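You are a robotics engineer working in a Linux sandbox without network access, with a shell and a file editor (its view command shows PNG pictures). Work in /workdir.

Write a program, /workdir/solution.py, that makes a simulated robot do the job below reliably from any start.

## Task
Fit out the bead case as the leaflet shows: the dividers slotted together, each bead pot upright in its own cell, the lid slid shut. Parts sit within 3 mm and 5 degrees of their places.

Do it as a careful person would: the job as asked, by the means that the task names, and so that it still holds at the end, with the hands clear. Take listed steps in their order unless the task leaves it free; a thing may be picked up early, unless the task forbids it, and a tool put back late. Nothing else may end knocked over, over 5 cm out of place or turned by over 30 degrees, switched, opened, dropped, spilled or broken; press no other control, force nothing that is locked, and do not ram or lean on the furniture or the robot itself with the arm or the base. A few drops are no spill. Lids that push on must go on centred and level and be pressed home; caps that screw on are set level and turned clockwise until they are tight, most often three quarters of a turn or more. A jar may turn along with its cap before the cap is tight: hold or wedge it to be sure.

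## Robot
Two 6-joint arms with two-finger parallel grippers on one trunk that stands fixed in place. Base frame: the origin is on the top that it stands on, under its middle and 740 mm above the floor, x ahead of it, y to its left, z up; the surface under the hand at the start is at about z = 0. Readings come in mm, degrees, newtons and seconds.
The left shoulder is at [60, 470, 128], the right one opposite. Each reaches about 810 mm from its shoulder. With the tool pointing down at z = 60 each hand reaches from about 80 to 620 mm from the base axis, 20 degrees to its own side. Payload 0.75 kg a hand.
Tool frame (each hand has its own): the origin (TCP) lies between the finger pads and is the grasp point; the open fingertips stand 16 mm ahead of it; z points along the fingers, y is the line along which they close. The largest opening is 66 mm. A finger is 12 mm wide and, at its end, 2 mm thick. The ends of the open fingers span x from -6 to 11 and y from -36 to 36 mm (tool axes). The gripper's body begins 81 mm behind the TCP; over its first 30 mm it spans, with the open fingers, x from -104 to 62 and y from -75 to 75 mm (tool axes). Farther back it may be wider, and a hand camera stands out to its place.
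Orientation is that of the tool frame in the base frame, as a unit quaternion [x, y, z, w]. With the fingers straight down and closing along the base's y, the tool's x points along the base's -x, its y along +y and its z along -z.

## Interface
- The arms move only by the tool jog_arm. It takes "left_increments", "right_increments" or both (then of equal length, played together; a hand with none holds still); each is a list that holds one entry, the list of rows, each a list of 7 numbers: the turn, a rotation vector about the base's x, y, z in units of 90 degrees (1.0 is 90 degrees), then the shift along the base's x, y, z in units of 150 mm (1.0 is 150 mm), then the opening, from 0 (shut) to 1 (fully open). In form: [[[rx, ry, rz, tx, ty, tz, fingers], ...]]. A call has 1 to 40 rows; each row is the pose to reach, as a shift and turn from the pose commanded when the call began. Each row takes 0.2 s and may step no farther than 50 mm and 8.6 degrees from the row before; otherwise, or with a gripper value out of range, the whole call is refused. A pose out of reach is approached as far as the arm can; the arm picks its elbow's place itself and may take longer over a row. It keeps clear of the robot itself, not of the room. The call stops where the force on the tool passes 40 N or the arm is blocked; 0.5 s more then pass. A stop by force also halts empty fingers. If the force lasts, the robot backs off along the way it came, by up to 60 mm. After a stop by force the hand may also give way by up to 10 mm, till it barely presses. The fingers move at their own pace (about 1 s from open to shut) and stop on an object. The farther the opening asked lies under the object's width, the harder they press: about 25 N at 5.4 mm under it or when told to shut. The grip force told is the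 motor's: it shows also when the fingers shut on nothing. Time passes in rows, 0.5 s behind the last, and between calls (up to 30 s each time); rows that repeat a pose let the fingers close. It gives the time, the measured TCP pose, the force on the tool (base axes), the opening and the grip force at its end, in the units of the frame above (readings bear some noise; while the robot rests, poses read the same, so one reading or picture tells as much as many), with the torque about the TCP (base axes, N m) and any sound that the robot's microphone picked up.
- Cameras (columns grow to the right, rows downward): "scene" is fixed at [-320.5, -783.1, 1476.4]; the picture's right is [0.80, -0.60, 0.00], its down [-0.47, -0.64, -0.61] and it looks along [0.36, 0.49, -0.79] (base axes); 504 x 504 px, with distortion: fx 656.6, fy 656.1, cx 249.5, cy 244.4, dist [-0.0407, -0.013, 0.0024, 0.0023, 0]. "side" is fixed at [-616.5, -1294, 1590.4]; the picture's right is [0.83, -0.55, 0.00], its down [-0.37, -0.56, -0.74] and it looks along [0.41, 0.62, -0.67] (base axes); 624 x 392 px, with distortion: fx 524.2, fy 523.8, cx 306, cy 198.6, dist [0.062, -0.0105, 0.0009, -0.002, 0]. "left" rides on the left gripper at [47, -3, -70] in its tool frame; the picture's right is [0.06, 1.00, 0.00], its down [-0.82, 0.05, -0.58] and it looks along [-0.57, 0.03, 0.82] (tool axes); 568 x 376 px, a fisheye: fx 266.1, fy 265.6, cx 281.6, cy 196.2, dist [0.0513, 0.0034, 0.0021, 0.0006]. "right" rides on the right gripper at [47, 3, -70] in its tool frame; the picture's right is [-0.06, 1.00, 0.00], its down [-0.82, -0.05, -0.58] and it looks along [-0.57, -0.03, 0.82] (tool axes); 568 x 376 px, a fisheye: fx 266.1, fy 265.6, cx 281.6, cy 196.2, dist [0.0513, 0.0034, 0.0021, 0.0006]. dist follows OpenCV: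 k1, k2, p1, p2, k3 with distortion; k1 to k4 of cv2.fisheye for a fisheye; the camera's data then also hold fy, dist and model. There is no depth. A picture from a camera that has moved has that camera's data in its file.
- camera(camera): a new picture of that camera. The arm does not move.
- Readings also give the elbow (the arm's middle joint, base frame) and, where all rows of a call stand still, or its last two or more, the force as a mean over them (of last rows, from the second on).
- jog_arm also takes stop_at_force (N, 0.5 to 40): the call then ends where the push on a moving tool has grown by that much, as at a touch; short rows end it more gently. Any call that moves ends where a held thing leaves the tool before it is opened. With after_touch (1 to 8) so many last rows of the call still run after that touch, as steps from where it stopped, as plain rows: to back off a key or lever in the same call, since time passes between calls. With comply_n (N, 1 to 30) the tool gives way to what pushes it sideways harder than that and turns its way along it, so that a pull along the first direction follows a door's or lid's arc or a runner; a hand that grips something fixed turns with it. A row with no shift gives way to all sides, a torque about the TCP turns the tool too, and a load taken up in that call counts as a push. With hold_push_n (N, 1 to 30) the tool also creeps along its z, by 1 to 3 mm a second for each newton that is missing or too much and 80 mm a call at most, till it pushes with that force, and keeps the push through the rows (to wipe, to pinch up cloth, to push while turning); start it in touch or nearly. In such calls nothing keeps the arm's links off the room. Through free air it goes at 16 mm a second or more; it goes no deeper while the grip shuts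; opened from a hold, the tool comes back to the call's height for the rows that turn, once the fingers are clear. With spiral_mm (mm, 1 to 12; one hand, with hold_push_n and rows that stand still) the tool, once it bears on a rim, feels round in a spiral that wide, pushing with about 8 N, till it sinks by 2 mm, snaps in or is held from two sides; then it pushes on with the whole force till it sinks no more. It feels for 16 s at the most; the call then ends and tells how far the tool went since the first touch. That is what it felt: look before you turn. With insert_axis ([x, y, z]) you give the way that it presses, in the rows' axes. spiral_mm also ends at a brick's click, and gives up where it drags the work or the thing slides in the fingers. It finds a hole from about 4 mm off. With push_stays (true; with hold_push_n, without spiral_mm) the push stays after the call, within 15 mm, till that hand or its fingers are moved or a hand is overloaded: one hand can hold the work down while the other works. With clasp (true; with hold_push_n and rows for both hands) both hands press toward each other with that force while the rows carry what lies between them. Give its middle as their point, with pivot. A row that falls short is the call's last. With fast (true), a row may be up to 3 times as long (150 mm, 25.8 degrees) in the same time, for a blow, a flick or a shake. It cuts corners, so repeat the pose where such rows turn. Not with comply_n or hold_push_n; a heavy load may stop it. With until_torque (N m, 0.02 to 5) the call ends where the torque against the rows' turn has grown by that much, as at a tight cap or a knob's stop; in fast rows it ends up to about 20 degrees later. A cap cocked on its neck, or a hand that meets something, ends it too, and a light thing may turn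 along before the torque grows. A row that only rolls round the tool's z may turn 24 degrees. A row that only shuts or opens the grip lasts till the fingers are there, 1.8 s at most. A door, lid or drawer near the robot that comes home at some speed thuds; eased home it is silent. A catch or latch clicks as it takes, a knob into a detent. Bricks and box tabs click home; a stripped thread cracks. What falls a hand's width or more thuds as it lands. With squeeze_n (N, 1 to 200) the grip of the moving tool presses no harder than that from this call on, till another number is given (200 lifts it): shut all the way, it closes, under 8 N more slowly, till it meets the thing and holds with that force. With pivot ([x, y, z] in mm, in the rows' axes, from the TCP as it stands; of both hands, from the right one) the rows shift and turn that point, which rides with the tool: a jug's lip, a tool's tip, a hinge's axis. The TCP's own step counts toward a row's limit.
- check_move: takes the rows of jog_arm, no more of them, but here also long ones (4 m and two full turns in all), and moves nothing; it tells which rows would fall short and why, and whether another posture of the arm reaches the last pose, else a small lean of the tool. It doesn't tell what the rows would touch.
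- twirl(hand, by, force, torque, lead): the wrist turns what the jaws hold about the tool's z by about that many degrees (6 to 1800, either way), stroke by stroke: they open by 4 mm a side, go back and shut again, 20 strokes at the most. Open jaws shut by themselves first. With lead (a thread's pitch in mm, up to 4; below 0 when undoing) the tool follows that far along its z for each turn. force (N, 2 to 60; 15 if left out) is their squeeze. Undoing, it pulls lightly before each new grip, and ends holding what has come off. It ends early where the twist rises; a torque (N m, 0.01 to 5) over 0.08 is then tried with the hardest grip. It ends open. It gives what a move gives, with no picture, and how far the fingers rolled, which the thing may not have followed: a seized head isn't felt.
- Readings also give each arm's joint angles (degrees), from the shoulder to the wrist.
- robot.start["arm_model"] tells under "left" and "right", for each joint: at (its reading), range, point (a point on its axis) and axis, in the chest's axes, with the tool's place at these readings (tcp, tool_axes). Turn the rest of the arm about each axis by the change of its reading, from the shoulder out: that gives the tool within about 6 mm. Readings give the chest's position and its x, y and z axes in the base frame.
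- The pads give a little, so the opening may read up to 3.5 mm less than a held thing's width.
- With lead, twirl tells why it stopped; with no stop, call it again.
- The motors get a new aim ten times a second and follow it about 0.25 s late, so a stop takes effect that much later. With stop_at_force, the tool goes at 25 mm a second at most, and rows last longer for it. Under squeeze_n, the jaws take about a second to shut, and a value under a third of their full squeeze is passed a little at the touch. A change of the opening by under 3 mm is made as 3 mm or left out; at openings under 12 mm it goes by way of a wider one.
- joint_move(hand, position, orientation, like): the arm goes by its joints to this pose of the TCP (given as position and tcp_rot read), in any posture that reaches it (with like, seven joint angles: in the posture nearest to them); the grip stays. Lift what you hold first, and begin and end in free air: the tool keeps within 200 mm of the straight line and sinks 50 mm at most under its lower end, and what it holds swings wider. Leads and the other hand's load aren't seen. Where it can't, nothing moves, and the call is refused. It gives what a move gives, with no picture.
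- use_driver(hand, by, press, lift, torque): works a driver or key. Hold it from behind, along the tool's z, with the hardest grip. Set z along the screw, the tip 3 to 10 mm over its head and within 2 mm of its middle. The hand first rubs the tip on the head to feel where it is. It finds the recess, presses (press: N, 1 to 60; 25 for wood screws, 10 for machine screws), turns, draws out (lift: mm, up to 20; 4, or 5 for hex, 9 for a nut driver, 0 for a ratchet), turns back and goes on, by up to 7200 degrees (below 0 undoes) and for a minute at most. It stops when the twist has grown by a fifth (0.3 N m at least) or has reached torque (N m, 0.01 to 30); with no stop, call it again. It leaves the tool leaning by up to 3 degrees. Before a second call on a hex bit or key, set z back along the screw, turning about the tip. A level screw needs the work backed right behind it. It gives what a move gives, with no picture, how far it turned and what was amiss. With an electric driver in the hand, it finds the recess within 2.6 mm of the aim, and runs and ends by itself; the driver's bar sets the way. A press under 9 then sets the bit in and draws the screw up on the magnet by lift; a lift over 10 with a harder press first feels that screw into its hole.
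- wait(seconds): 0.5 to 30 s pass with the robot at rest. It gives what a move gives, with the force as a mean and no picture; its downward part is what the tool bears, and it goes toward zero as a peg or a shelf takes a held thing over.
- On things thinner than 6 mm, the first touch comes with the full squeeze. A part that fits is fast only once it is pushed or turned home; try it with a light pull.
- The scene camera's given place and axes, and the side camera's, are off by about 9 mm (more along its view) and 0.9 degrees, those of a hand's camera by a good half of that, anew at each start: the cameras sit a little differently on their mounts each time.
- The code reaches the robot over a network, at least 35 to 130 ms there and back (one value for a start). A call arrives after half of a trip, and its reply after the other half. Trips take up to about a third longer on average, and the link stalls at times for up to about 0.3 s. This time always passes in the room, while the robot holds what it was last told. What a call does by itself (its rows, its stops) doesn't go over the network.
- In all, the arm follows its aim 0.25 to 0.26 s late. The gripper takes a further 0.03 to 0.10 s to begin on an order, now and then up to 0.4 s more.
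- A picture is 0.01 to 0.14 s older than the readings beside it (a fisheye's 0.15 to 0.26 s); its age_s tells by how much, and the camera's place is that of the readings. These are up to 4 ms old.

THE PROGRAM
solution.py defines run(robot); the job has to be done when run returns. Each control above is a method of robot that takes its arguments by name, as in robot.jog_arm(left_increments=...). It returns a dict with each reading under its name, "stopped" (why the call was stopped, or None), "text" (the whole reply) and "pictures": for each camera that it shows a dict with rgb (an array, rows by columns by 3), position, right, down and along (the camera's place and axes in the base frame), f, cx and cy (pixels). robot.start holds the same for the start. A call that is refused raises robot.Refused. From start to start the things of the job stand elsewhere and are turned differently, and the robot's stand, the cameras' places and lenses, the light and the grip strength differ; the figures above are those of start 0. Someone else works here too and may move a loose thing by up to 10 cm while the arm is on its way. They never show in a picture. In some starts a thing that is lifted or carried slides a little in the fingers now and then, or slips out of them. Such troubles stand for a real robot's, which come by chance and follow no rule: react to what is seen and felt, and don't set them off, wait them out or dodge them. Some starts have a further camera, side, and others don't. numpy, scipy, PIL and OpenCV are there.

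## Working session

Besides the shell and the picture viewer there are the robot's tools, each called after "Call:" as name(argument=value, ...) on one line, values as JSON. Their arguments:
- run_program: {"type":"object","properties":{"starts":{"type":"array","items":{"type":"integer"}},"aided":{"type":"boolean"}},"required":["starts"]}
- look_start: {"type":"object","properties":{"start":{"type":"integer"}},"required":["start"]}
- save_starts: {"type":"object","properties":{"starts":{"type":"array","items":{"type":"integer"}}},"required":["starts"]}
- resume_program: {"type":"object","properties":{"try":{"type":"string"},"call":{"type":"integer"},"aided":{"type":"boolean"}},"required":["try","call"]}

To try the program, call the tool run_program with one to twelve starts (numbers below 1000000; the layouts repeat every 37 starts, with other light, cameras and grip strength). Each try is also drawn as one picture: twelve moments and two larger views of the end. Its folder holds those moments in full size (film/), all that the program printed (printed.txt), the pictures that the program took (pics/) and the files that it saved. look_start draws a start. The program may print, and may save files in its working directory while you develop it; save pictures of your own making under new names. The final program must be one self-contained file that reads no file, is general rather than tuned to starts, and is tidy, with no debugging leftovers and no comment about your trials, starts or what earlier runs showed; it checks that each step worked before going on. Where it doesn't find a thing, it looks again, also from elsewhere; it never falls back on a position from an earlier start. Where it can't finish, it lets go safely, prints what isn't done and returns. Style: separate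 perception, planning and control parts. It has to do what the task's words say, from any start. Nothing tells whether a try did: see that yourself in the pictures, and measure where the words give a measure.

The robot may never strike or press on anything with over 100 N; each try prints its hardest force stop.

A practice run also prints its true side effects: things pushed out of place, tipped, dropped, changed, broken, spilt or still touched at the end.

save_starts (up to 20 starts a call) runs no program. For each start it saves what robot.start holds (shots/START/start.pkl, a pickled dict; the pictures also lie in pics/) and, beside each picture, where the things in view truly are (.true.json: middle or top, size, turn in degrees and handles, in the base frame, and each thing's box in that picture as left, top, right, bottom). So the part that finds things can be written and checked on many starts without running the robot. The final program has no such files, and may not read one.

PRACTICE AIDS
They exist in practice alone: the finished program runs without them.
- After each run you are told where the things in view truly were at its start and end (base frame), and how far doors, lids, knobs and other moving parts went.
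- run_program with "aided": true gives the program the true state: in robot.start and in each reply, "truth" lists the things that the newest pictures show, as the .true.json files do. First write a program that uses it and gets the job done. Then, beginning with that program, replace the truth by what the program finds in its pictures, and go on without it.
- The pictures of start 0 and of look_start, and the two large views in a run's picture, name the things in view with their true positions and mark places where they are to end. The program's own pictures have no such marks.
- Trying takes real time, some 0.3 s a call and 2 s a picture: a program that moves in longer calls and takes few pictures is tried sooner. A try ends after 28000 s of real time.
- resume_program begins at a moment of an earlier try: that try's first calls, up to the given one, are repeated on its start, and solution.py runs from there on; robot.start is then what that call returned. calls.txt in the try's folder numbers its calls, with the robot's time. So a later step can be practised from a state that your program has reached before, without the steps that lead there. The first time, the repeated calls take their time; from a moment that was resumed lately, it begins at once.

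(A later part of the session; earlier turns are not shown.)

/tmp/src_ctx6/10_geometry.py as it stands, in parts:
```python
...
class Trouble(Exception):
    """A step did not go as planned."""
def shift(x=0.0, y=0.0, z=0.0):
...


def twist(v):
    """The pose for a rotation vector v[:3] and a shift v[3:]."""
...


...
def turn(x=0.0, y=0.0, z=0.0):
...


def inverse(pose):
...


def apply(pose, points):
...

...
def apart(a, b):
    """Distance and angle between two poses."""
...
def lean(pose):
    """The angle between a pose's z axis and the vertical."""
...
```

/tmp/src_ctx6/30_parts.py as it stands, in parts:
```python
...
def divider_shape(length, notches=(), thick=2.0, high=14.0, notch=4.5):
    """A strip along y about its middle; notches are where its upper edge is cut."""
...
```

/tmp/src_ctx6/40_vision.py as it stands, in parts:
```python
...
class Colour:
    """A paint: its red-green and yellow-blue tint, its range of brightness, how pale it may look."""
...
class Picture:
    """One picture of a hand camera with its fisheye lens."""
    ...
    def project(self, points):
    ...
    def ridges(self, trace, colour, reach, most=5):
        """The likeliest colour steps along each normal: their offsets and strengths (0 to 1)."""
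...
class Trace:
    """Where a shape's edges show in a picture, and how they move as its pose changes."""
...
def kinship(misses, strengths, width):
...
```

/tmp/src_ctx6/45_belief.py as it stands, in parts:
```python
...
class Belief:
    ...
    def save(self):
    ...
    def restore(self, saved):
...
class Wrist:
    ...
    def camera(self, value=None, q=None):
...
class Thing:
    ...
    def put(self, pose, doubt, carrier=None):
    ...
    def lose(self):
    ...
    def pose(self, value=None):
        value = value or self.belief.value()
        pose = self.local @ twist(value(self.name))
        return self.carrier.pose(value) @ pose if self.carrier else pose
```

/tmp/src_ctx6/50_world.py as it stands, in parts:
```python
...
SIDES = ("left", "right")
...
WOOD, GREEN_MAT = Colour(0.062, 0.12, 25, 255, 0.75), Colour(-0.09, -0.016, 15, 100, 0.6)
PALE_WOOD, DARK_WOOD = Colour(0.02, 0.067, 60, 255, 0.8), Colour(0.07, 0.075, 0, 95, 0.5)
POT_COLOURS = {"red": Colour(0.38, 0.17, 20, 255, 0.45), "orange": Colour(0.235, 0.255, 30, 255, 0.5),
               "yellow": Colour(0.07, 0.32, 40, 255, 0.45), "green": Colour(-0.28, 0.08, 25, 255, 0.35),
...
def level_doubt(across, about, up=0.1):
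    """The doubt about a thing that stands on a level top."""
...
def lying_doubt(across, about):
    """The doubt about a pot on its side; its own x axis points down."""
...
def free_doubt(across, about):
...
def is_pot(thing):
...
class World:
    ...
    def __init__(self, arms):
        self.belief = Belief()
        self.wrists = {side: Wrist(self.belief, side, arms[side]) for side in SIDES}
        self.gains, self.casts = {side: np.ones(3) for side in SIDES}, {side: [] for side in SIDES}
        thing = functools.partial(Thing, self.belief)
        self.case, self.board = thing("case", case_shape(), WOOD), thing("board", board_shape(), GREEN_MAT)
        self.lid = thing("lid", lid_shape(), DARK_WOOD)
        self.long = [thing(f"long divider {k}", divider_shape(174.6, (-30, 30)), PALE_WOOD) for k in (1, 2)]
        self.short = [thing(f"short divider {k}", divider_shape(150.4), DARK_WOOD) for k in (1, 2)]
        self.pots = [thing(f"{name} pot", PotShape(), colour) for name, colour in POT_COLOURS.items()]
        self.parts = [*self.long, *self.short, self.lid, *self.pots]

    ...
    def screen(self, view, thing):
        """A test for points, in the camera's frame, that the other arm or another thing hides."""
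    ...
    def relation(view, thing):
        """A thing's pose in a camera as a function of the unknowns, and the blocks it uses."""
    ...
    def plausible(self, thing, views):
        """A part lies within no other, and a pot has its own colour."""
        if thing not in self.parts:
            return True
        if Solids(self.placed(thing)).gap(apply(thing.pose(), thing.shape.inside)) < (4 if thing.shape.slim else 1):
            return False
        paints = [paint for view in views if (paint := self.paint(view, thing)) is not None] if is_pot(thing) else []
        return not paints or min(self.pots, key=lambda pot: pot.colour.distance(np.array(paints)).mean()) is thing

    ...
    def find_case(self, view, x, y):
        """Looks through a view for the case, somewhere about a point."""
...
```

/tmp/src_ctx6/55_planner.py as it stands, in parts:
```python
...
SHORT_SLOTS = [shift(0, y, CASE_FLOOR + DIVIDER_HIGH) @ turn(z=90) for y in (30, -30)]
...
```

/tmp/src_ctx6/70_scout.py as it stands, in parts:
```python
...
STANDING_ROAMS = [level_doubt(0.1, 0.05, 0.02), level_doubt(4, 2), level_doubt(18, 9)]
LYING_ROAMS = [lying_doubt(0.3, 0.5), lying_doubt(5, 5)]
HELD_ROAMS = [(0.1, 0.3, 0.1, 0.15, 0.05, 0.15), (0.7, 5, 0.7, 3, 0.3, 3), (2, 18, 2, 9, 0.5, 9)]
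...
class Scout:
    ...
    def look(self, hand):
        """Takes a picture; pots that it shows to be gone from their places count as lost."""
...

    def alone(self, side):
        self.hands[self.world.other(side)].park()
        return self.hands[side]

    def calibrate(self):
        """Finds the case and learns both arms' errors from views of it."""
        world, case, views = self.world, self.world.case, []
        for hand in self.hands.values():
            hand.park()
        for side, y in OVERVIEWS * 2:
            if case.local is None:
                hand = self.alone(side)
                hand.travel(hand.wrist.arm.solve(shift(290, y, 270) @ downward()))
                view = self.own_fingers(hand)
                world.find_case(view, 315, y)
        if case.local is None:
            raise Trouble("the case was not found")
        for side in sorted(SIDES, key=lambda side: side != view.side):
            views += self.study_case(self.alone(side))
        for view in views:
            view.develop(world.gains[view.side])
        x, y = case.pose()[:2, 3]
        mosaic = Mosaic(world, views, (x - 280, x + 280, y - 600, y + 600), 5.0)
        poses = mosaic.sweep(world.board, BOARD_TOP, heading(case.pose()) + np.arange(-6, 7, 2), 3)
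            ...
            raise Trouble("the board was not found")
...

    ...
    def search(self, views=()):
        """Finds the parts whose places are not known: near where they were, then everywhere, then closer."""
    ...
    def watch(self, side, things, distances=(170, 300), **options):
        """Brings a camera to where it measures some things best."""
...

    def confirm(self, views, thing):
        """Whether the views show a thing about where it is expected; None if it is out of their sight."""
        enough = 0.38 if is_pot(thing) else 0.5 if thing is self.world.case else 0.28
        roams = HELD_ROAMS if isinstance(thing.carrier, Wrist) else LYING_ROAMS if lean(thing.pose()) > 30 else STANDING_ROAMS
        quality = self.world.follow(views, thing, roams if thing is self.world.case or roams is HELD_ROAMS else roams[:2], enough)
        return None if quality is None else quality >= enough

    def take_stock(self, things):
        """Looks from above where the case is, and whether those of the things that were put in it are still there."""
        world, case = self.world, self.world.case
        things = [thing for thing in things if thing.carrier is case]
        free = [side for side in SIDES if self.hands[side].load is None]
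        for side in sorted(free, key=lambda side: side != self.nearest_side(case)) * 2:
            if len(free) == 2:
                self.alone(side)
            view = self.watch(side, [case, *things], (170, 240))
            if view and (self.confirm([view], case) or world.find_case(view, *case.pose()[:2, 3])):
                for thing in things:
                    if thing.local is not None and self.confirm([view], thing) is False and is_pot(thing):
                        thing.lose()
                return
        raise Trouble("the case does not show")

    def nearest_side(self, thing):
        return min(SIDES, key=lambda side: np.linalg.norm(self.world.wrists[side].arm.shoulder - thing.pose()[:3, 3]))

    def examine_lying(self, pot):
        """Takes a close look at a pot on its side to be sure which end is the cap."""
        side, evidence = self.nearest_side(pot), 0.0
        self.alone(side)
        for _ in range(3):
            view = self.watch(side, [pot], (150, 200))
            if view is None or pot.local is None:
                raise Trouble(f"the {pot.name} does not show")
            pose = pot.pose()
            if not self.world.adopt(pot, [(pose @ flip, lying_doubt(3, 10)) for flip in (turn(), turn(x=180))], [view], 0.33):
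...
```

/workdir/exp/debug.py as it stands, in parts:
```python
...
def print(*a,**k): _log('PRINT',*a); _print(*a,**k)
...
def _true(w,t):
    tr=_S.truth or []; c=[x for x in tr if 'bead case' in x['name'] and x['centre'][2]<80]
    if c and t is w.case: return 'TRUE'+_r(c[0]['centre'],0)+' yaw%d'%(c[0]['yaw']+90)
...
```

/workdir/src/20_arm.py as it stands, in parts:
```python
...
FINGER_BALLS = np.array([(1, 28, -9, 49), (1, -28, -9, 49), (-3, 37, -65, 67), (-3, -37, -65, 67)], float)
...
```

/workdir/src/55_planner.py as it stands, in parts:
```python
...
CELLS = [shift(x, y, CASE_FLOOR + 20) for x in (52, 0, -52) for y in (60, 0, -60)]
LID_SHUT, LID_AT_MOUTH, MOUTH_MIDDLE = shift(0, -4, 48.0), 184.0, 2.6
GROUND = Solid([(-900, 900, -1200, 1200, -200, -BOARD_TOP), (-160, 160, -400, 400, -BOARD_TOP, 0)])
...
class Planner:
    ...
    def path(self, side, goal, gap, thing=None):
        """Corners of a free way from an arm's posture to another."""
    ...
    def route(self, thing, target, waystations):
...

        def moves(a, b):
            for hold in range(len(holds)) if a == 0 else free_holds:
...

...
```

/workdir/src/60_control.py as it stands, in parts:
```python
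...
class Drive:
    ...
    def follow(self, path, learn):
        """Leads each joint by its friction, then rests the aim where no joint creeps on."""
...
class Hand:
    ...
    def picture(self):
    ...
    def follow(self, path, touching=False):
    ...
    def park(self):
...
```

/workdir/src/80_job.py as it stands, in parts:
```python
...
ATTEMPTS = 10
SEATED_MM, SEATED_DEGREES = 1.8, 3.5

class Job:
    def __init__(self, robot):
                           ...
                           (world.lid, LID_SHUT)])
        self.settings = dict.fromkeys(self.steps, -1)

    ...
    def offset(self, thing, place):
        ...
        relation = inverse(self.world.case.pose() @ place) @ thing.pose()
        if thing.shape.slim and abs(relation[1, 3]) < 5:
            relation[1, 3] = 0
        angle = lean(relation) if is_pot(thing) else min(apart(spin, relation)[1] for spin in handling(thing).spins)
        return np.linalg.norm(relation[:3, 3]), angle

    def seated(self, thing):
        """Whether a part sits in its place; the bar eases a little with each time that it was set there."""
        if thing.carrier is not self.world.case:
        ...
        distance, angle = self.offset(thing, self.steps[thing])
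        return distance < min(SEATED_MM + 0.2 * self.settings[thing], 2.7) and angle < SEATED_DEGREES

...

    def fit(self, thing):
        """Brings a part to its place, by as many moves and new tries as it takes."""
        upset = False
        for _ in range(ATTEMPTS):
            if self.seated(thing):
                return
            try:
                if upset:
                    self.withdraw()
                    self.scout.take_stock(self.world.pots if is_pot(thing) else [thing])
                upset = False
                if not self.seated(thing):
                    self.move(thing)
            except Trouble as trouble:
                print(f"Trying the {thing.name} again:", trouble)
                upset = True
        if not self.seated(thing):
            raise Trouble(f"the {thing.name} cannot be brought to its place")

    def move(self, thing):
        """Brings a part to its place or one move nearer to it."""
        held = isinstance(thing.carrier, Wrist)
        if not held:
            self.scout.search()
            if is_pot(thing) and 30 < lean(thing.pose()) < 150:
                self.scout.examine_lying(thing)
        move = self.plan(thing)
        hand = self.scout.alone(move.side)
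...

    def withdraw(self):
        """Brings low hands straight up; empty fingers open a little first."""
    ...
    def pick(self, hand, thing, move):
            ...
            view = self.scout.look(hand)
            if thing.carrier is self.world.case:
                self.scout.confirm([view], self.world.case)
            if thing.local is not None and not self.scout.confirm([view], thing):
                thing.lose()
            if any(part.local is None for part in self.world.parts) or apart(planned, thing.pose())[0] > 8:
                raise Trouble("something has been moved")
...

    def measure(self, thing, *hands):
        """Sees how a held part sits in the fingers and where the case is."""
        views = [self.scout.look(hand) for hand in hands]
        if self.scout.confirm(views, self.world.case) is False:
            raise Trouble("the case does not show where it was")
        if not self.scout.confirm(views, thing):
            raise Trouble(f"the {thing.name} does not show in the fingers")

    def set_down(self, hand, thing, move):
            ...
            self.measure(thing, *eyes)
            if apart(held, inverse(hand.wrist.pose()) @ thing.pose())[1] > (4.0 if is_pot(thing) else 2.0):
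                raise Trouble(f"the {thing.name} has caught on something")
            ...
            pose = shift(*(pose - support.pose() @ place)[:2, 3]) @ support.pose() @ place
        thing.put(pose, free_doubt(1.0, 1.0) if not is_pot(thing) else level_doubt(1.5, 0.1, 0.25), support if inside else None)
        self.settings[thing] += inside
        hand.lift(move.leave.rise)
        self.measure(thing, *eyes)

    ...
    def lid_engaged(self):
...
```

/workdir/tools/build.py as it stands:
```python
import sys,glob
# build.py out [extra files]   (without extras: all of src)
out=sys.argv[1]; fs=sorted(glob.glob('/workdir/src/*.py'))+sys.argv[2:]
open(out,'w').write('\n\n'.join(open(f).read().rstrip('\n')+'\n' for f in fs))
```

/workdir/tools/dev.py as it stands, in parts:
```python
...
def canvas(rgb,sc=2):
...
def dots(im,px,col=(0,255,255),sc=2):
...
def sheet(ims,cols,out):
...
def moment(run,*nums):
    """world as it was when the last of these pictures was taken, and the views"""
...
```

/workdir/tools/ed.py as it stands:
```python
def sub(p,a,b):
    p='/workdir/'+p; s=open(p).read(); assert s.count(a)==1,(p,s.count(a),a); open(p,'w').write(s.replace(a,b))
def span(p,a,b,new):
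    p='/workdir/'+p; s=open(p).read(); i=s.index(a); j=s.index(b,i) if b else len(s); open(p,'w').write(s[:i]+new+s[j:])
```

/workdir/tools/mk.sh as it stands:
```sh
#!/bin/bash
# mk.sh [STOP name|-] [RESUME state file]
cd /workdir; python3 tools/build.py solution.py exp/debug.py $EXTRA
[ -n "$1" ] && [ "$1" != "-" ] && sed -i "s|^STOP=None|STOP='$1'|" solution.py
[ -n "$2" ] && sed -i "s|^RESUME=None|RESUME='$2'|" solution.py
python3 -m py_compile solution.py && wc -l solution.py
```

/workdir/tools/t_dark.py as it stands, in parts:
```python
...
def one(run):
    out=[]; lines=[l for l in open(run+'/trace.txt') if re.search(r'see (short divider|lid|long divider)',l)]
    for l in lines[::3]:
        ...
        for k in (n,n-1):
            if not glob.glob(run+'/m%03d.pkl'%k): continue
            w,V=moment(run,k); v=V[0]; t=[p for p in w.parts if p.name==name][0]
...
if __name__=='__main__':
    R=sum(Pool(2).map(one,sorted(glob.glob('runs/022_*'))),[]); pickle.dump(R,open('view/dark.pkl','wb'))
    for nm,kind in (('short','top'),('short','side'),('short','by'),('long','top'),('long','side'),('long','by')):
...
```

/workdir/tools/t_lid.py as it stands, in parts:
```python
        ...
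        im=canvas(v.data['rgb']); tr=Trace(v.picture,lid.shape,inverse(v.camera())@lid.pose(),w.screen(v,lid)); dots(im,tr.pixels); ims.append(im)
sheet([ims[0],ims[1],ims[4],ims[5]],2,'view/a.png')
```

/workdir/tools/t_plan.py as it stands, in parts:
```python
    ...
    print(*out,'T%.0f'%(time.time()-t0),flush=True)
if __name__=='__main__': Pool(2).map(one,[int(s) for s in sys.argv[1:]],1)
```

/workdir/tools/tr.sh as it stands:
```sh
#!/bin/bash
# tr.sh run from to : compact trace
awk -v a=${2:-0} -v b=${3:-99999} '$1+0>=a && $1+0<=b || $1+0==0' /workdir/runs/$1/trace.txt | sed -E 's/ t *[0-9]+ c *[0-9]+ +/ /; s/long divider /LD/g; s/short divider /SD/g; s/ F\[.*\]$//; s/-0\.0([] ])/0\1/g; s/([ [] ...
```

```bash
cd /workdir && export OMP_NUM_THREADS=1 && tools/tr.sh 022_start25 205 241| grep -v " slide " | grep -v "see case"; tools/tr.sh 022_start0 275 311 | grep -v " slide " | grep -v "see case"
```

```text
205 travel l at[450 99 148] q[33 38 53 30 89 152] gap65.9
208 see SD2 0.45 l0.41,r0.50,l0.42,r0.50,l0.41,r0.50 [2.0 -29.2 82.7] rot[0.8 -0.4 0.2] TRUE[2 -29 83] yaw270 tilt0
211 see SD2 0.42 l0.36,r0.52,l0.37,r0.51,l0.38,r0.52 [0.1 -29.8 77.5] rot[0 -0.4 0.2] TRUE[0 -29 78] yaw270 tilt1
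214 see SD2 0.34 l0.24,r0.50,l0.27,r0.45,l0.27,r0.45 [-0.5 -29.1 69.4] rot[-0.3 0 -0.1] TRUE[0 -28 69] yaw270 tilt1
218 see SD2 0.34 l0.23,r0.50,l0.25,r0.49,l0.29,r0.20 [-0.6 -30.7 60.9] rot[-0.3 -0.2 0] TRUE[0 -30 61] yaw270 tilt1
222 see SD2 0.32 l0.23,r0.43,l0.23,r0.42,l0.23,r0.17 [-0.6 -31.8 49.9] rot[0.1 0 0] TRUE[0 -31 50] yaw270 tilt1
226 see SD2 0.32 l0.24,r0.39,l0.25,r0.39,l0.25,r0.39 [-0.7 -30.7 39.0] rot[-0.2 -0.2 0] TRUE[-1 -31 39] yaw270 tilt1
230 see SD2 0.38 l0.31,r0.40,l0.31,r0.41,l0.31,r0.41 [0.1 -29.9 19.2] rot[0 0.0 -0.1] TRUE[1 -30 19] yaw270 tilt1
231 fingers 15 -> 15.0
234 see SD2 0.40 l0.44,r0.36,l0.43,r0.35 [-1.9 -29.6 14.6] rot[-0.6 0.1 -0.3] TRUE[1 -29 19] yaw270 tilt0
234 ROUTE SD2 right grip[0.00 0.00 -1.00] take(c0.04 gap24 room10.3) to[306 -39 31] lean0 leave(c0.05 gap15 room13.5)
235 travel l at[328 433 281] q[8 -16 97 -0 99 8] gap65.9
236 travel r at[309 -37 110] q[61 31 68 -2 81 61] gap24.0
237 see SD2 0.35 r0.35,r0.34 [-2.0 -29.7 14.6] rot[-0.5 0.1 -0.2] TRUE[1 -29 19] yaw270 tilt0
241 see SD2 0.36 r0.36,r0.36 [-2.0 -29.7 14.6] rot[-0.5 0.1 -0.2] TRUE[1 -29 19] yaw270 tilt0
277 see SD2 0.33 l0.33,r0.34,l0.33,r0.34,l0.34,r0.33 [0.4 -31.6 85.8] rot[0.1 -0.1 -0.4] TRUE[0 -31 79] yaw90 tilt1
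280 see SD2 0.36 l0.08,r0.30,l0.31,r0.43,l0.31,r0.44 [-0.2 -30.5 67.8] rot[0.5 0.4 0.1] TRUE[0 -30 68] yaw90 tilt1
287 see SD2 0.35 l0.32,r0.39,l0.33,r0.40,l0.33,r0.40 [-0.5 -29.8 66.0] rot[0 0.2 0.1] TRUE[-1 -30 66] yaw90 tilt0
290 see SD2 0.35 l0.34,r0.37,l0.33,r0.36,l0.33,r0.36 [-0.6 -30.8 55.3] rot[0.3 0.4 0] TRUE[-1 -30 55] yaw90 tilt0
296 see SD2 0.32 l0.33,r0.32,l0.33,r0.33,l0.33,r0.33 [0 -29.9 50.6] rot[0 -0.1 0.1] TRUE[0 -29 51] yaw90 tilt0
299 see SD2 0.29 l0.30,r0.29,l0.30,r0.30,l0.30,r0.29 [-0.3 -30.7 37.2] rot[-0.1 0.1 0.1] TRUE[0 -31 37] yaw90 tilt0
304 see SD2 0.35 l0.41,r0.32,l0.40,r0.33,l0.40,r0.32 [-0.2 -30.3 18.9] rot[0.1 -0.3 0] TRUE[0 -30 19] yaw90 tilt0
305 fingers 15 -> 15.0
308 see SD2 0.38 l0.45,r0.30,l0.46,r0.20 [-4.0 -29.6 14.2] rot[0.5 -0.6 -0.2] TRUE[0 -30 19] yaw90 tilt0
308 ROUTE SD2 left grip[0.00 0.00 -1.00] take(c0.04 gap24 room9.8) to[307 66 31] lean0 leave(c0.04 gap15 room13.9)
310 travel r at[335 -425 282] q[8 -16 96 -0 99 8] gap65.8
311 travel l at[306 66 111] q[60 26 76 -2 77 55] gap23.7
```

```bash
cd /workdir && export OMP_NUM_THREADS=1 && cat > tools/t_ov.py <<'E'
exec(open('/workdir/tools/dev.py').read())
def overlay(w,v,t,sc=4,pad=14,plain=False):
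    pose=inverse(v.camera())@t.pose(); tr=Trace(v.picture,t.shape,pose,w.screen(v,t))
    px=v.picture.project(apply(pose,t.shape.skin)); lo=np.clip(px.min(0)-pad,0,None).astype(int); hi=np.minimum(px.max(0)+pad,(568,376)).astype(int)
    im=canvas(v.data['rgb'],sc); raw=im.copy()
    if len(tr.pixels):
        off,st=v.picture.ridges(tr,t.colour,3); near=kinship(off,st,0.6).max(1)
        dots(im,tr.pixels[near>.5],(0,255,0),sc); dots(im,tr.pixels[(near<=.5)&(near>.2)],(0,255,255),sc); dots(im,tr.pixels[near<=.2],(0,0,255),sc)
    return (raw if plain else im)[lo[1]*sc:hi[1]*sc,lo[0]*sc:hi[0]*sc].copy()
E
cat > /tmp/c.py <<'E'
exec(open('/workdir/tools/t_ov.py').read())
w,V=moment('runs/022_start25',233,234); t=w.short[1]
print([v.side for v in V])
t.put(w.case.pose()@SHORT_SLOTS[1]@shift(0,-0.5,0),np.ones(6)*.01)
ims=[overlay(w,v,t,3,25) for v in V]; print([i.shape for i in ims])
sheet(ims,2,'view/a.png')
E
rm -f view/a.png; python3 /tmp/c.py
```

```text
['left', 'right']
[(420, 405, 3), (732, 225, 3)]
```

View /workdir/view/a.png

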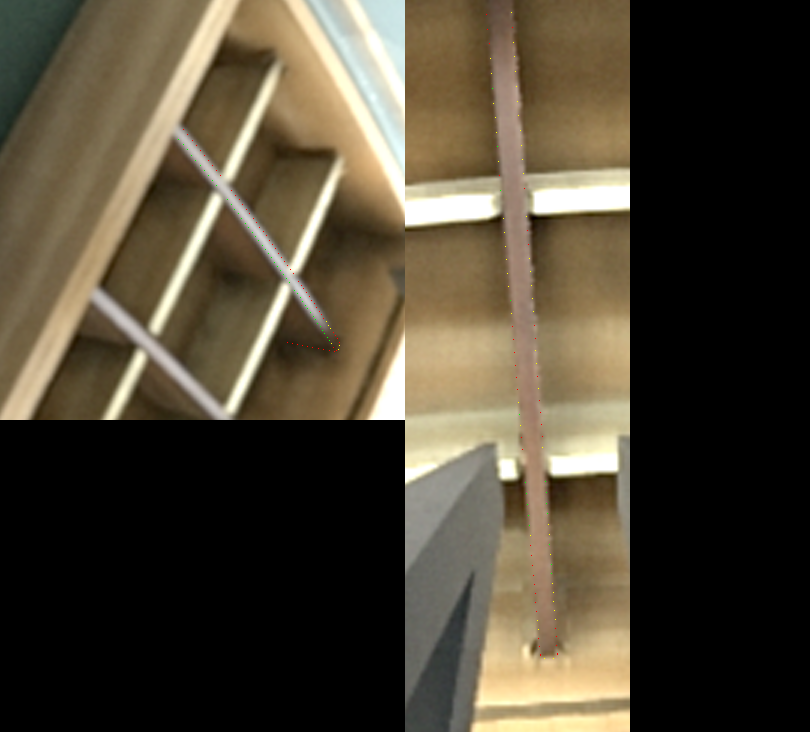

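```bash
cd /workdir && export OMP_NUM_THREADS=1 && cat > tools/t_div.py <<'E'
exec(open('/workdir/tools/t_ov.py').read())
import re,os
from multiprocessing import Pool
def true_rel(w,t,tr):
    c=[x for x in tr if 'bead case' in x['name'] and x['centre'][2]<80]
    if not c: return None
    C=shift(*c[0]['centre'])@turn(z=c[0]['yaw']+90)@shift(z=-29); p=apply(inverse(w.case.pose()),t.pose()[:3,3])
    o=[x for x in tr if t.name.split()[0] in x['name'].split() and 'board' not in x['name']]
    if not o: return None
    x=min(o,key=lambda x:np.linalg.norm(apply(inverse(C),x['centre'])-p)); return apply(inverse(C),x['centre']),x['tilt']
def cases(kind):
    out=[]
    for run in sorted(glob.glob('runs/022_*')):
        for l in open(run+'/trace.txt'):
            m=re.match(r'\s*(\d+) t.*see %s divider (\d) \S+ (\S+) '%kind,l)
            if m:
                n=int(m.group(1)); two='l' in m.group(3) and 'r' in m.group(3)
                ns=[n-1,n] if two else [n]
                if all(os.path.exists(run+'/m%03d.pkl'%k) for k in ns): out.append((run,ns,int(m.group(2))-1))
    return out
VAR={'cur':DARK_WOOD,'wide':Colour(0.07,0.075,0,170,0.0),'wide2':Colour(0.07,0.05,0,130,0.2)}
class Any(Colour):
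    def distance(self,rgb,vivid=False): return np.zeros(rgb.shape[:-1])
_r=Picture.ridges
def ridges(self,trace,colour,reach,most=5):
    if isinstance(colour,Any):
        trace=copy.copy(trace); trace.covered=trace.covered&False
    return _r(self,trace,colour,reach,most)
Picture.ridges=ridges
VAR['any']=Any(0,0)
KIND=sys.argv[1] if len(sys.argv)>1 else 'short'
if KIND=='long': VAR={'cur':PALE_WOOD,'any':Any(0,0)}
def one(c):
    run,ns,k=c; w,V=moment(run,*ns); t=getattr(w,KIND)[k]; T=true_rel(w,t,V[0].truth or V[-1].truth)
    if T is None or T[1]>2: return None
    w.follow(V,w.case,STANDING_ROAMS,0.42)
    rel=inverse(w.case.pose())@t.pose(); rel[:3,3]=T[0]; rng=np.random.default_rng(ns[0]); res={}; keep=w.belief.save()
    d=twist(rng.normal(0,1,6)*(.7,.7,.7,1,1,1))
    for name,col in VAR.items():
        w.belief.restore(keep); t.colour=col; t.put(w.case.pose()@rel@d,free_doubt(1.5,1),w.case)
        q=w.follow(V,t,[np.zeros(6)+.01],0.1)
        if q is None: return None
        res[name]=(q,*(inverse(w.case.pose()@rel)@t.pose())[:3,3])
    return len(V),T[0][2],res
if __name__=='__main__':
    R=[r for r in Pool(2).map(one,cases(KIND)) if r]
    for nv in (1,2):
        for name in VAR:
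            a=np.array([r[2][name] for r in R if r[0]==nv]); e=np.abs(a[:,1:])
            print(nv,name,len(a),'q',np.percentile(a[:,0],(0,10,50)),'rms',np.sqrt((e**2).mean(0)),'max',e.max(0),'n>2.5',(e>2.5).sum(0))
E
time python3 tools/t_div.py short; python3 tools/t_div.py long
```

```text
1 cur 27 q [0.26 0.31 0.42] rms [0.63 0.99 0.8 ] max [1.16 2.18 1.83] n>2.5 [0 0 0]
1 wide 27 q [0.26 0.31 0.43] rms [0.63 0.99 0.8 ] max [1.16 2.18 1.83] n>2.5 [0 0 0]
1 wide2 27 q [0.28 0.33 0.49] rms [0.63 0.9  0.83] max [1.14 1.71 1.81] n>2.5 [0 0 0]
1 any 27 q [0.44 0.49 0.64] rms [0.67 0.99 0.9 ] max [1.17 2.21 1.87] n>2.5 [0 0 0]
2 cur 182 q [0.26 0.32 0.39] rms [0.46 0.91 0.83] max [1.2  4.62 6.59] n>2.5 [0 3 3]
2 wide 182 q [0.25 0.33 0.37] rms [0.47 0.81 0.41] max [1.23 2.59 1.29] n>2.5 [0 2 0]
2 wide2 182 q [0.28 0.33 0.41] rms [0.46 0.83 0.41] max [1.23 2.84 1.29] n>2.5 [0 2 0]
2 any 182 q [0.34 0.57 0.65] rms [0.56 0.99 0.51] max [4.14 3.82 2.6 ] n>2.5 [1 7 1]
1 cur 56 q [0.56 0.66 0.81] rms [0.48 1.   1.22] max [1.1  2.72 3.23] n>2.5 [0 1 3]
1 any 56 q [0.6  0.72 0.86] rms [0.48 1.07 1.2 ] max [1.13 2.79 3.17] n>2.5 [0 1 2]
2 cur 163 q [0.35 0.48 0.64] rms [0.37 0.99 0.37] max [1.24 3.62 1.29] n>2.5 [ 0 10  0]
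2 any 163 q [0.57 0.67 0.75] rms [0.38 1.21 0.42] max [1.23 3.89 1.61] n>2.5 [ 0 13  0]
real	4m29.971s
user	7m8.879s
sys	0m7.366s
```

```bash
cd /workdir && export OMP_NUM_THREADS=1 && python3 - <<'E'
import sys; sys.path.insert(0,'tools')
from ed import *
W='src/50_world.py'
sub(W,"PALE_WOOD, DARK_WOOD = Colour(0.02, 0.067, 60, 255, 0.8), Colour(0.07, 0.075, 0, 95, 0.5)",
"PALE_WOOD, DARK_WOOD = Colour(0.02, 0.067, 60, 255, 0.8), Colour(0.07, 0.075, 0, 95, 0.5)\nGLOSSY_DARK_WOOD = Colour(0.07, 0.05, 0, 130, 0.2)")
sub(W,"divider_shape(150.4), DARK_WOOD)","divider_shape(150.4), GLOSSY_DARK_WOOD)")
sub(W,'''        """A part lies within no other, and a pot has its own colour."""
        if thing not in self.parts:
            return True
''','''        """A part lies within no other, a divider is not the board's rim, and a pot has its own colour."""
        if thing not in self.parts:
            return True
        if thing.shape.slim and abs(abs(apply(inverse(self.board.pose()), thing.pose()[:3, 3])[0]) - 158) < 10:
            return False
''')
sub('src/45_belief.py','''        value = value or self.belief.value()
        pose = self.local @''','''        if self.local is None:
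            raise Trouble(f"the place of the {self.name} is not known")
        value = value or self.belief.value()
        pose = self.local @''')
S='src/70_scout.py'
span(S,'    def alone','    def calibrate','''    def alone(self, side):
        """Parks the other hand; this one makes way first if need be."""
        hand, other = self.hands[side], self.hands[self.world.other(side)]
        try:
            other.park()
        except Trouble:
            hand.park()
            other.park()
        return hand

''')
span(S,'    def confirm','    def nearest_side','''    def confirm(self, views, thing):
        """Whether the views show a thing about where it is expected; None if it is out of their sight."""
        held, is_case = isinstance(thing.carrier, Wrist), thing is self.world.case
        enough = 0.46 if is_case else 0.24 if not is_pot(thing) else 0.3 if held else 0.35
        roams = HELD_ROAMS if held else LYING_ROAMS if lean(thing.pose()) > 30 else STANDING_ROAMS[:2 + is_case]
        quality = self.world.follow(views, thing, roams, enough)
        return None if quality is None else quality >= enough

    def take_stock(self, things):
        """Checks where the case is, and that those of the things that were put in it are still there."""
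        world, case = self.world, self.world.case
        free = [side for side in SIDES if self.hands[side].load is None]
        if len(free) < 2 and self.confirm([self.look(hand) for hand in self.hands.values()], case):
            return
        for side in sorted(free, key=lambda side: side != self.nearest_side(case)) * 2:
            self.alone(side)
            view = self.watch(side, [case, *(thing for thing in things if thing.carrier is case)], (170, 240))
            if view and (self.confirm([view], case) or world.find_case(view, *case.pose()[:2, 3])):
                for thing in things:
                    if thing.carrier is case and not self.confirm([view], thing):
                        self.inspect(side, thing)
                return
        raise Trouble("the case does not show")

    def inspect(self, side, thing):
        """Looks twice from near for a thing in the case before it counts as lost."""
        for _ in range(2):
            view = self.watch(side, [thing], (130, 200))
            if view:
                self.confirm([view], self.world.case)
            if view is None or thing.local is None or self.confirm([view], thing) is not False:
                return
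        thing.lose()

''')
J='src/80_job.py'
sub(J,"SEATED_MM, SEATED_DEGREES = 1.8, 3.5","FIRST_BAR, LAST_BAR, SEATED_DEGREES = 1.8, 2.7, 3.5")
sub(J,"self.settings = dict.fromkeys(self.steps, -1)","self.bars = dict.fromkeys(self.steps, FIRST_BAR)")
sub(J,'''        if thing.shape.slim and abs(relation[1, 3]) < 5:
            relation[1, 3] = 0
''','''        relation[2, 3] = max(relation[2, 3], 0)
        if thing.shape.slim and abs(relation[1, 3]) < 5:
            relation[1, 3] = 0
''')
sub(J,'''"""Whether a part sits in its place; the bar eases a little with each time that it was set there."""''','''"""Whether a part sits in its place."""''')
sub(J,"distance < min(SEATED_MM + 0.2 * self.settings[thing], 2.7) and","distance < self.bars[thing] and")
span(J,'    def fit(self','    def move','''    def fit(self, thing):
        """Brings a part to its place, by as many moves and new tries as it takes."""
        upset = False
        for _ in range(ATTEMPTS):
            if self.seated(thing):
                break
            try:
                if upset:
                    self.withdraw()
                    if not (self.lid_engaged() and isinstance(thing.carrier, Wrist)):
                        self.scout.take_stock(self.world.pots if is_pot(thing) else [thing])
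                upset = False
                if not self.seated(thing):
                    self.move(thing)
            except Trouble as trouble:
                print(f"Trying the {thing.name} again:", trouble)
                upset = True
        self.bars[thing] = LAST_BAR
        if not self.seated(thing):
            raise Trouble(f"the {thing.name} cannot be brought to its place")

''')
sub(J,'''        held = isinstance(thing.carrier, Wrist)
        if not held:
            self.scout.search()
''','''        held = isinstance(thing.carrier, Wrist)
        if thing.carrier is self.world.case:
            self.bars[thing] = min(self.bars[thing] + 0.2, LAST_BAR)
        if not held:
            self.scout.search()
''')
sub(J,"        self.settings[thing] += inside\n","")
sub(J,'''            if thing.carrier is self.world.case:
                self.scout.confirm([view], self.world.case)
            if thing.local is not None and not self.scout.confirm([view], thing):
                thing.lose()
''','''            if thing.carrier is self.world.case:
                self.scout.confirm([view], self.world.case)
            if not self.scout.confirm([view], thing) and (is_pot(thing) or thing.carrier is None):
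                thing.lose()
''')
sub(J,"(4.0 if is_pot(thing) else 2.0)","(6.0 if is_pot(thing) else 2.0)")
sub(J,'''        thing.put(pose, free_doubt(1.0, 1.0) if not is_pot(thing) else level_doubt(1.5, 0.1, 0.25), support if inside else None)
''','''        doubt = free_doubt(1, 1) if not is_pot(thing) else lying_doubt(2, 2) if lean(pose) > 30 else level_doubt(1.5, 0.1, 0.25)
        thing.put(pose, doubt, support if inside else None)
''')
sub(J,'''        if self.scout.confirm(views, self.world.case) is False:
            raise Trouble("the case does not show where it was")
        if not self.scout.confirm(views, thing):
            raise Trouble(f"the {thing.name} does not show in the fingers")''','''        if self.scout.confirm(views, self.world.case) is False and near:
            raise Trouble("the case does not show where it was")
        if not self.scout.confirm(views, thing):
            raise Trouble(f"the {thing.name} does not show where it should be")''')
sub(J,'''        views = [self.scout.look(hand) for hand in hands]
''','''        views, near = [self.scout.look(hand) for hand in hands], apart(thing.pose(), self.world.case.pose())[0] < 130
''')
sub('src/55_planner.py','shift(0, -4, 48.0), 184.0, 2.6','shift(0, -4, 48.0), 184.0, 2.9')
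E
sed -n 1,40p tools/t_find.py; ls view/survey_*
```

```text
exec(open('/workdir/tools/dev.py').read())
from multiprocessing import Pool
def one(s):
    if s=='8':
        w,V,reg=survey(8)
    else:
        _,w,V=world(s); c=w.case.pose()[:3,3]; reg=(35,615,c[1]-500,c[1]+530)
    t0=time.process_time(); qs={}; ad=w.adopt
    def adopt(t,*a,**k): qs[t]=ad(t,*a,**k); return qs[t]
    w.adopt=adopt; w.find(w.parts,V,reg); cy,tr=truth0(int(s)); o=[s]
    for t in w.parts:
        if t.local is None: o.append(t.name[:3]+':NONE'); continue
        p=(inverse(w.case.pose())@t.pose())[:3,3]+(305,cy,12)
        if is_pot(t): e=p-tr[t.name.replace(' ',' bead ')]['centre']
        elif t is w.lid: e=p-(257,cy-245,20)
        else: e=min((p-(305+x,cy-245,26) for x in (62,94,126,158)),key=np.linalg.norm)
        o.append('%s:%.2f/%.1f'%(t.name[:3],qs[t],np.linalg.norm(e[:2])))
    print(*o,'T%.0f'%(time.process_time()-t0),flush=True)
Pool(2).map(one,sys.argv[1:],1)
view/survey_8.pkl
```

```bash
cd /workdir && export OMP_NUM_THREADS=1 && python3 - <<'E'
import sys; sys.path.insert(0,'tools')
from ed import *
J='src/80_job.py'
sub(J,'''        views, near = [self.scout.look(hand) for hand in hands], apart(thing.pose(), self.world.case.pose())[0] < 130
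        if self.scout.confirm(views, self.world.case) is False and near:''','''        views, case = [self.scout.look(hand) for hand in hands], self.world.case
        if self.scout.confirm(views, case) is False and (not is_pot(thing) or apart(thing.pose(), case.pose())[0] < 130):''')
E
sed -i 's/w.find(w.parts,V,reg)/w.find(w.parts[:5],V,reg)/; s/for t in w.parts:/for t in w.parts[:5]:/' tools/t_find.py; time python3 tools/t_find.py 8 0 2 4 6 9 13 16 22 27 32 34 35
```

```text
2 lon:0.81/0.7 lon:0.82/0.8 sho:0.62/0.9 sho:0.56/1.2 lid:0.61/0.5 T10
8 lon:0.80/0.4 lon:0.79/0.3 sho:0.70/0.5 sho:0.51/0.6 lid:0.56/0.3 T11
6 lon:0.81/0.3 lon:0.78/0.2 sho:0.70/0.2 sho:0.57/0.3 lid:0.56/0.5 T10
4 lon:0.81/0.4 lon:0.81/0.5 sho:0.66/0.6 sho:0.53/0.8 lid:0.61/0.4 T11
9 lon:0.79/0.1 lon:0.80/0.2 sho:0.69/0.3 sho:0.53/0.5 lid:0.63/0.1 T10
13 lon:0.80/0.3 lon:0.81/0.3 sho:0.68/0.2 sho:0.55/0.0 lid:0.55/0.4 T10
22 lon:0.81/0.4 lon:0.83/0.4 sho:0.76/0.6 sho:0.57/0.7 lid:0.63/0.5 T10
16 lon:0.79/0.6 lon:0.71/0.6 sho:0.57/0.5 sho:0.53/0.3 lid:0.57/0.5 T12
32 lon:0.80/0.8 lon:0.79/0.7 sho:0.64/0.8 sho:0.52/1.0 lid:0.56/0.5 T10
27 lon:0.76/1.4 lon:0.83/1.3 sho:0.60/1.0 sho:0.51/0.9 lid:0.60/1.1 T12
34 lon:0.70/0.5 lon:0.71/0.7 sho:0.58/0.7 sho:0.44/1.0 lid:0.57/0.4 T12
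35 lon:0.77/0.7 lon:0.67/0.5 sho:0.59/0.4 sho:0.51/0.3 lid:0.56/0.6 T12multiprocessing.pool.RemoteTraceback: 
"""
Traceback (most recent call last):
  File "/workdir/tools/t_find.py", line 7, in one
    _,w,V=world(s); c=w.case.pose()[:3,3]; reg=(35,615,c[1]-500,c[1]+530)
          ~~~~~^^^
  File "<string>", line 51, in world
FileNotFoundError: [Errno 2] No such file or directory: '/workdir/view/world_0.pkl'
"""

The above exception was the direct cause of the following exception:

Traceback (most recent call last):
  File "/workdir/tools/t_find.py", line 19, in <module>
    Pool(2).map(one,sys.argv[1:],1)
    ~~~~~~~~~~~^^^^^^^^^^^^^^^^^^^^
FileNotFoundError: [Errno 2] No such file or directory: '/workdir/view/world_0.pkl'

real	1m12.739s
user	2m12.366s
sys	0m4.765s
```

```bash
cd /workdir && df -h . | tail -1; du -sh runs; du -sh runs/022_start3; tools/mk.sh
```

```text
/dev/vda        252G  4.4G   77G   6% /
2.6G	runs
163M	runs/022_start3
2238 solution.py
```

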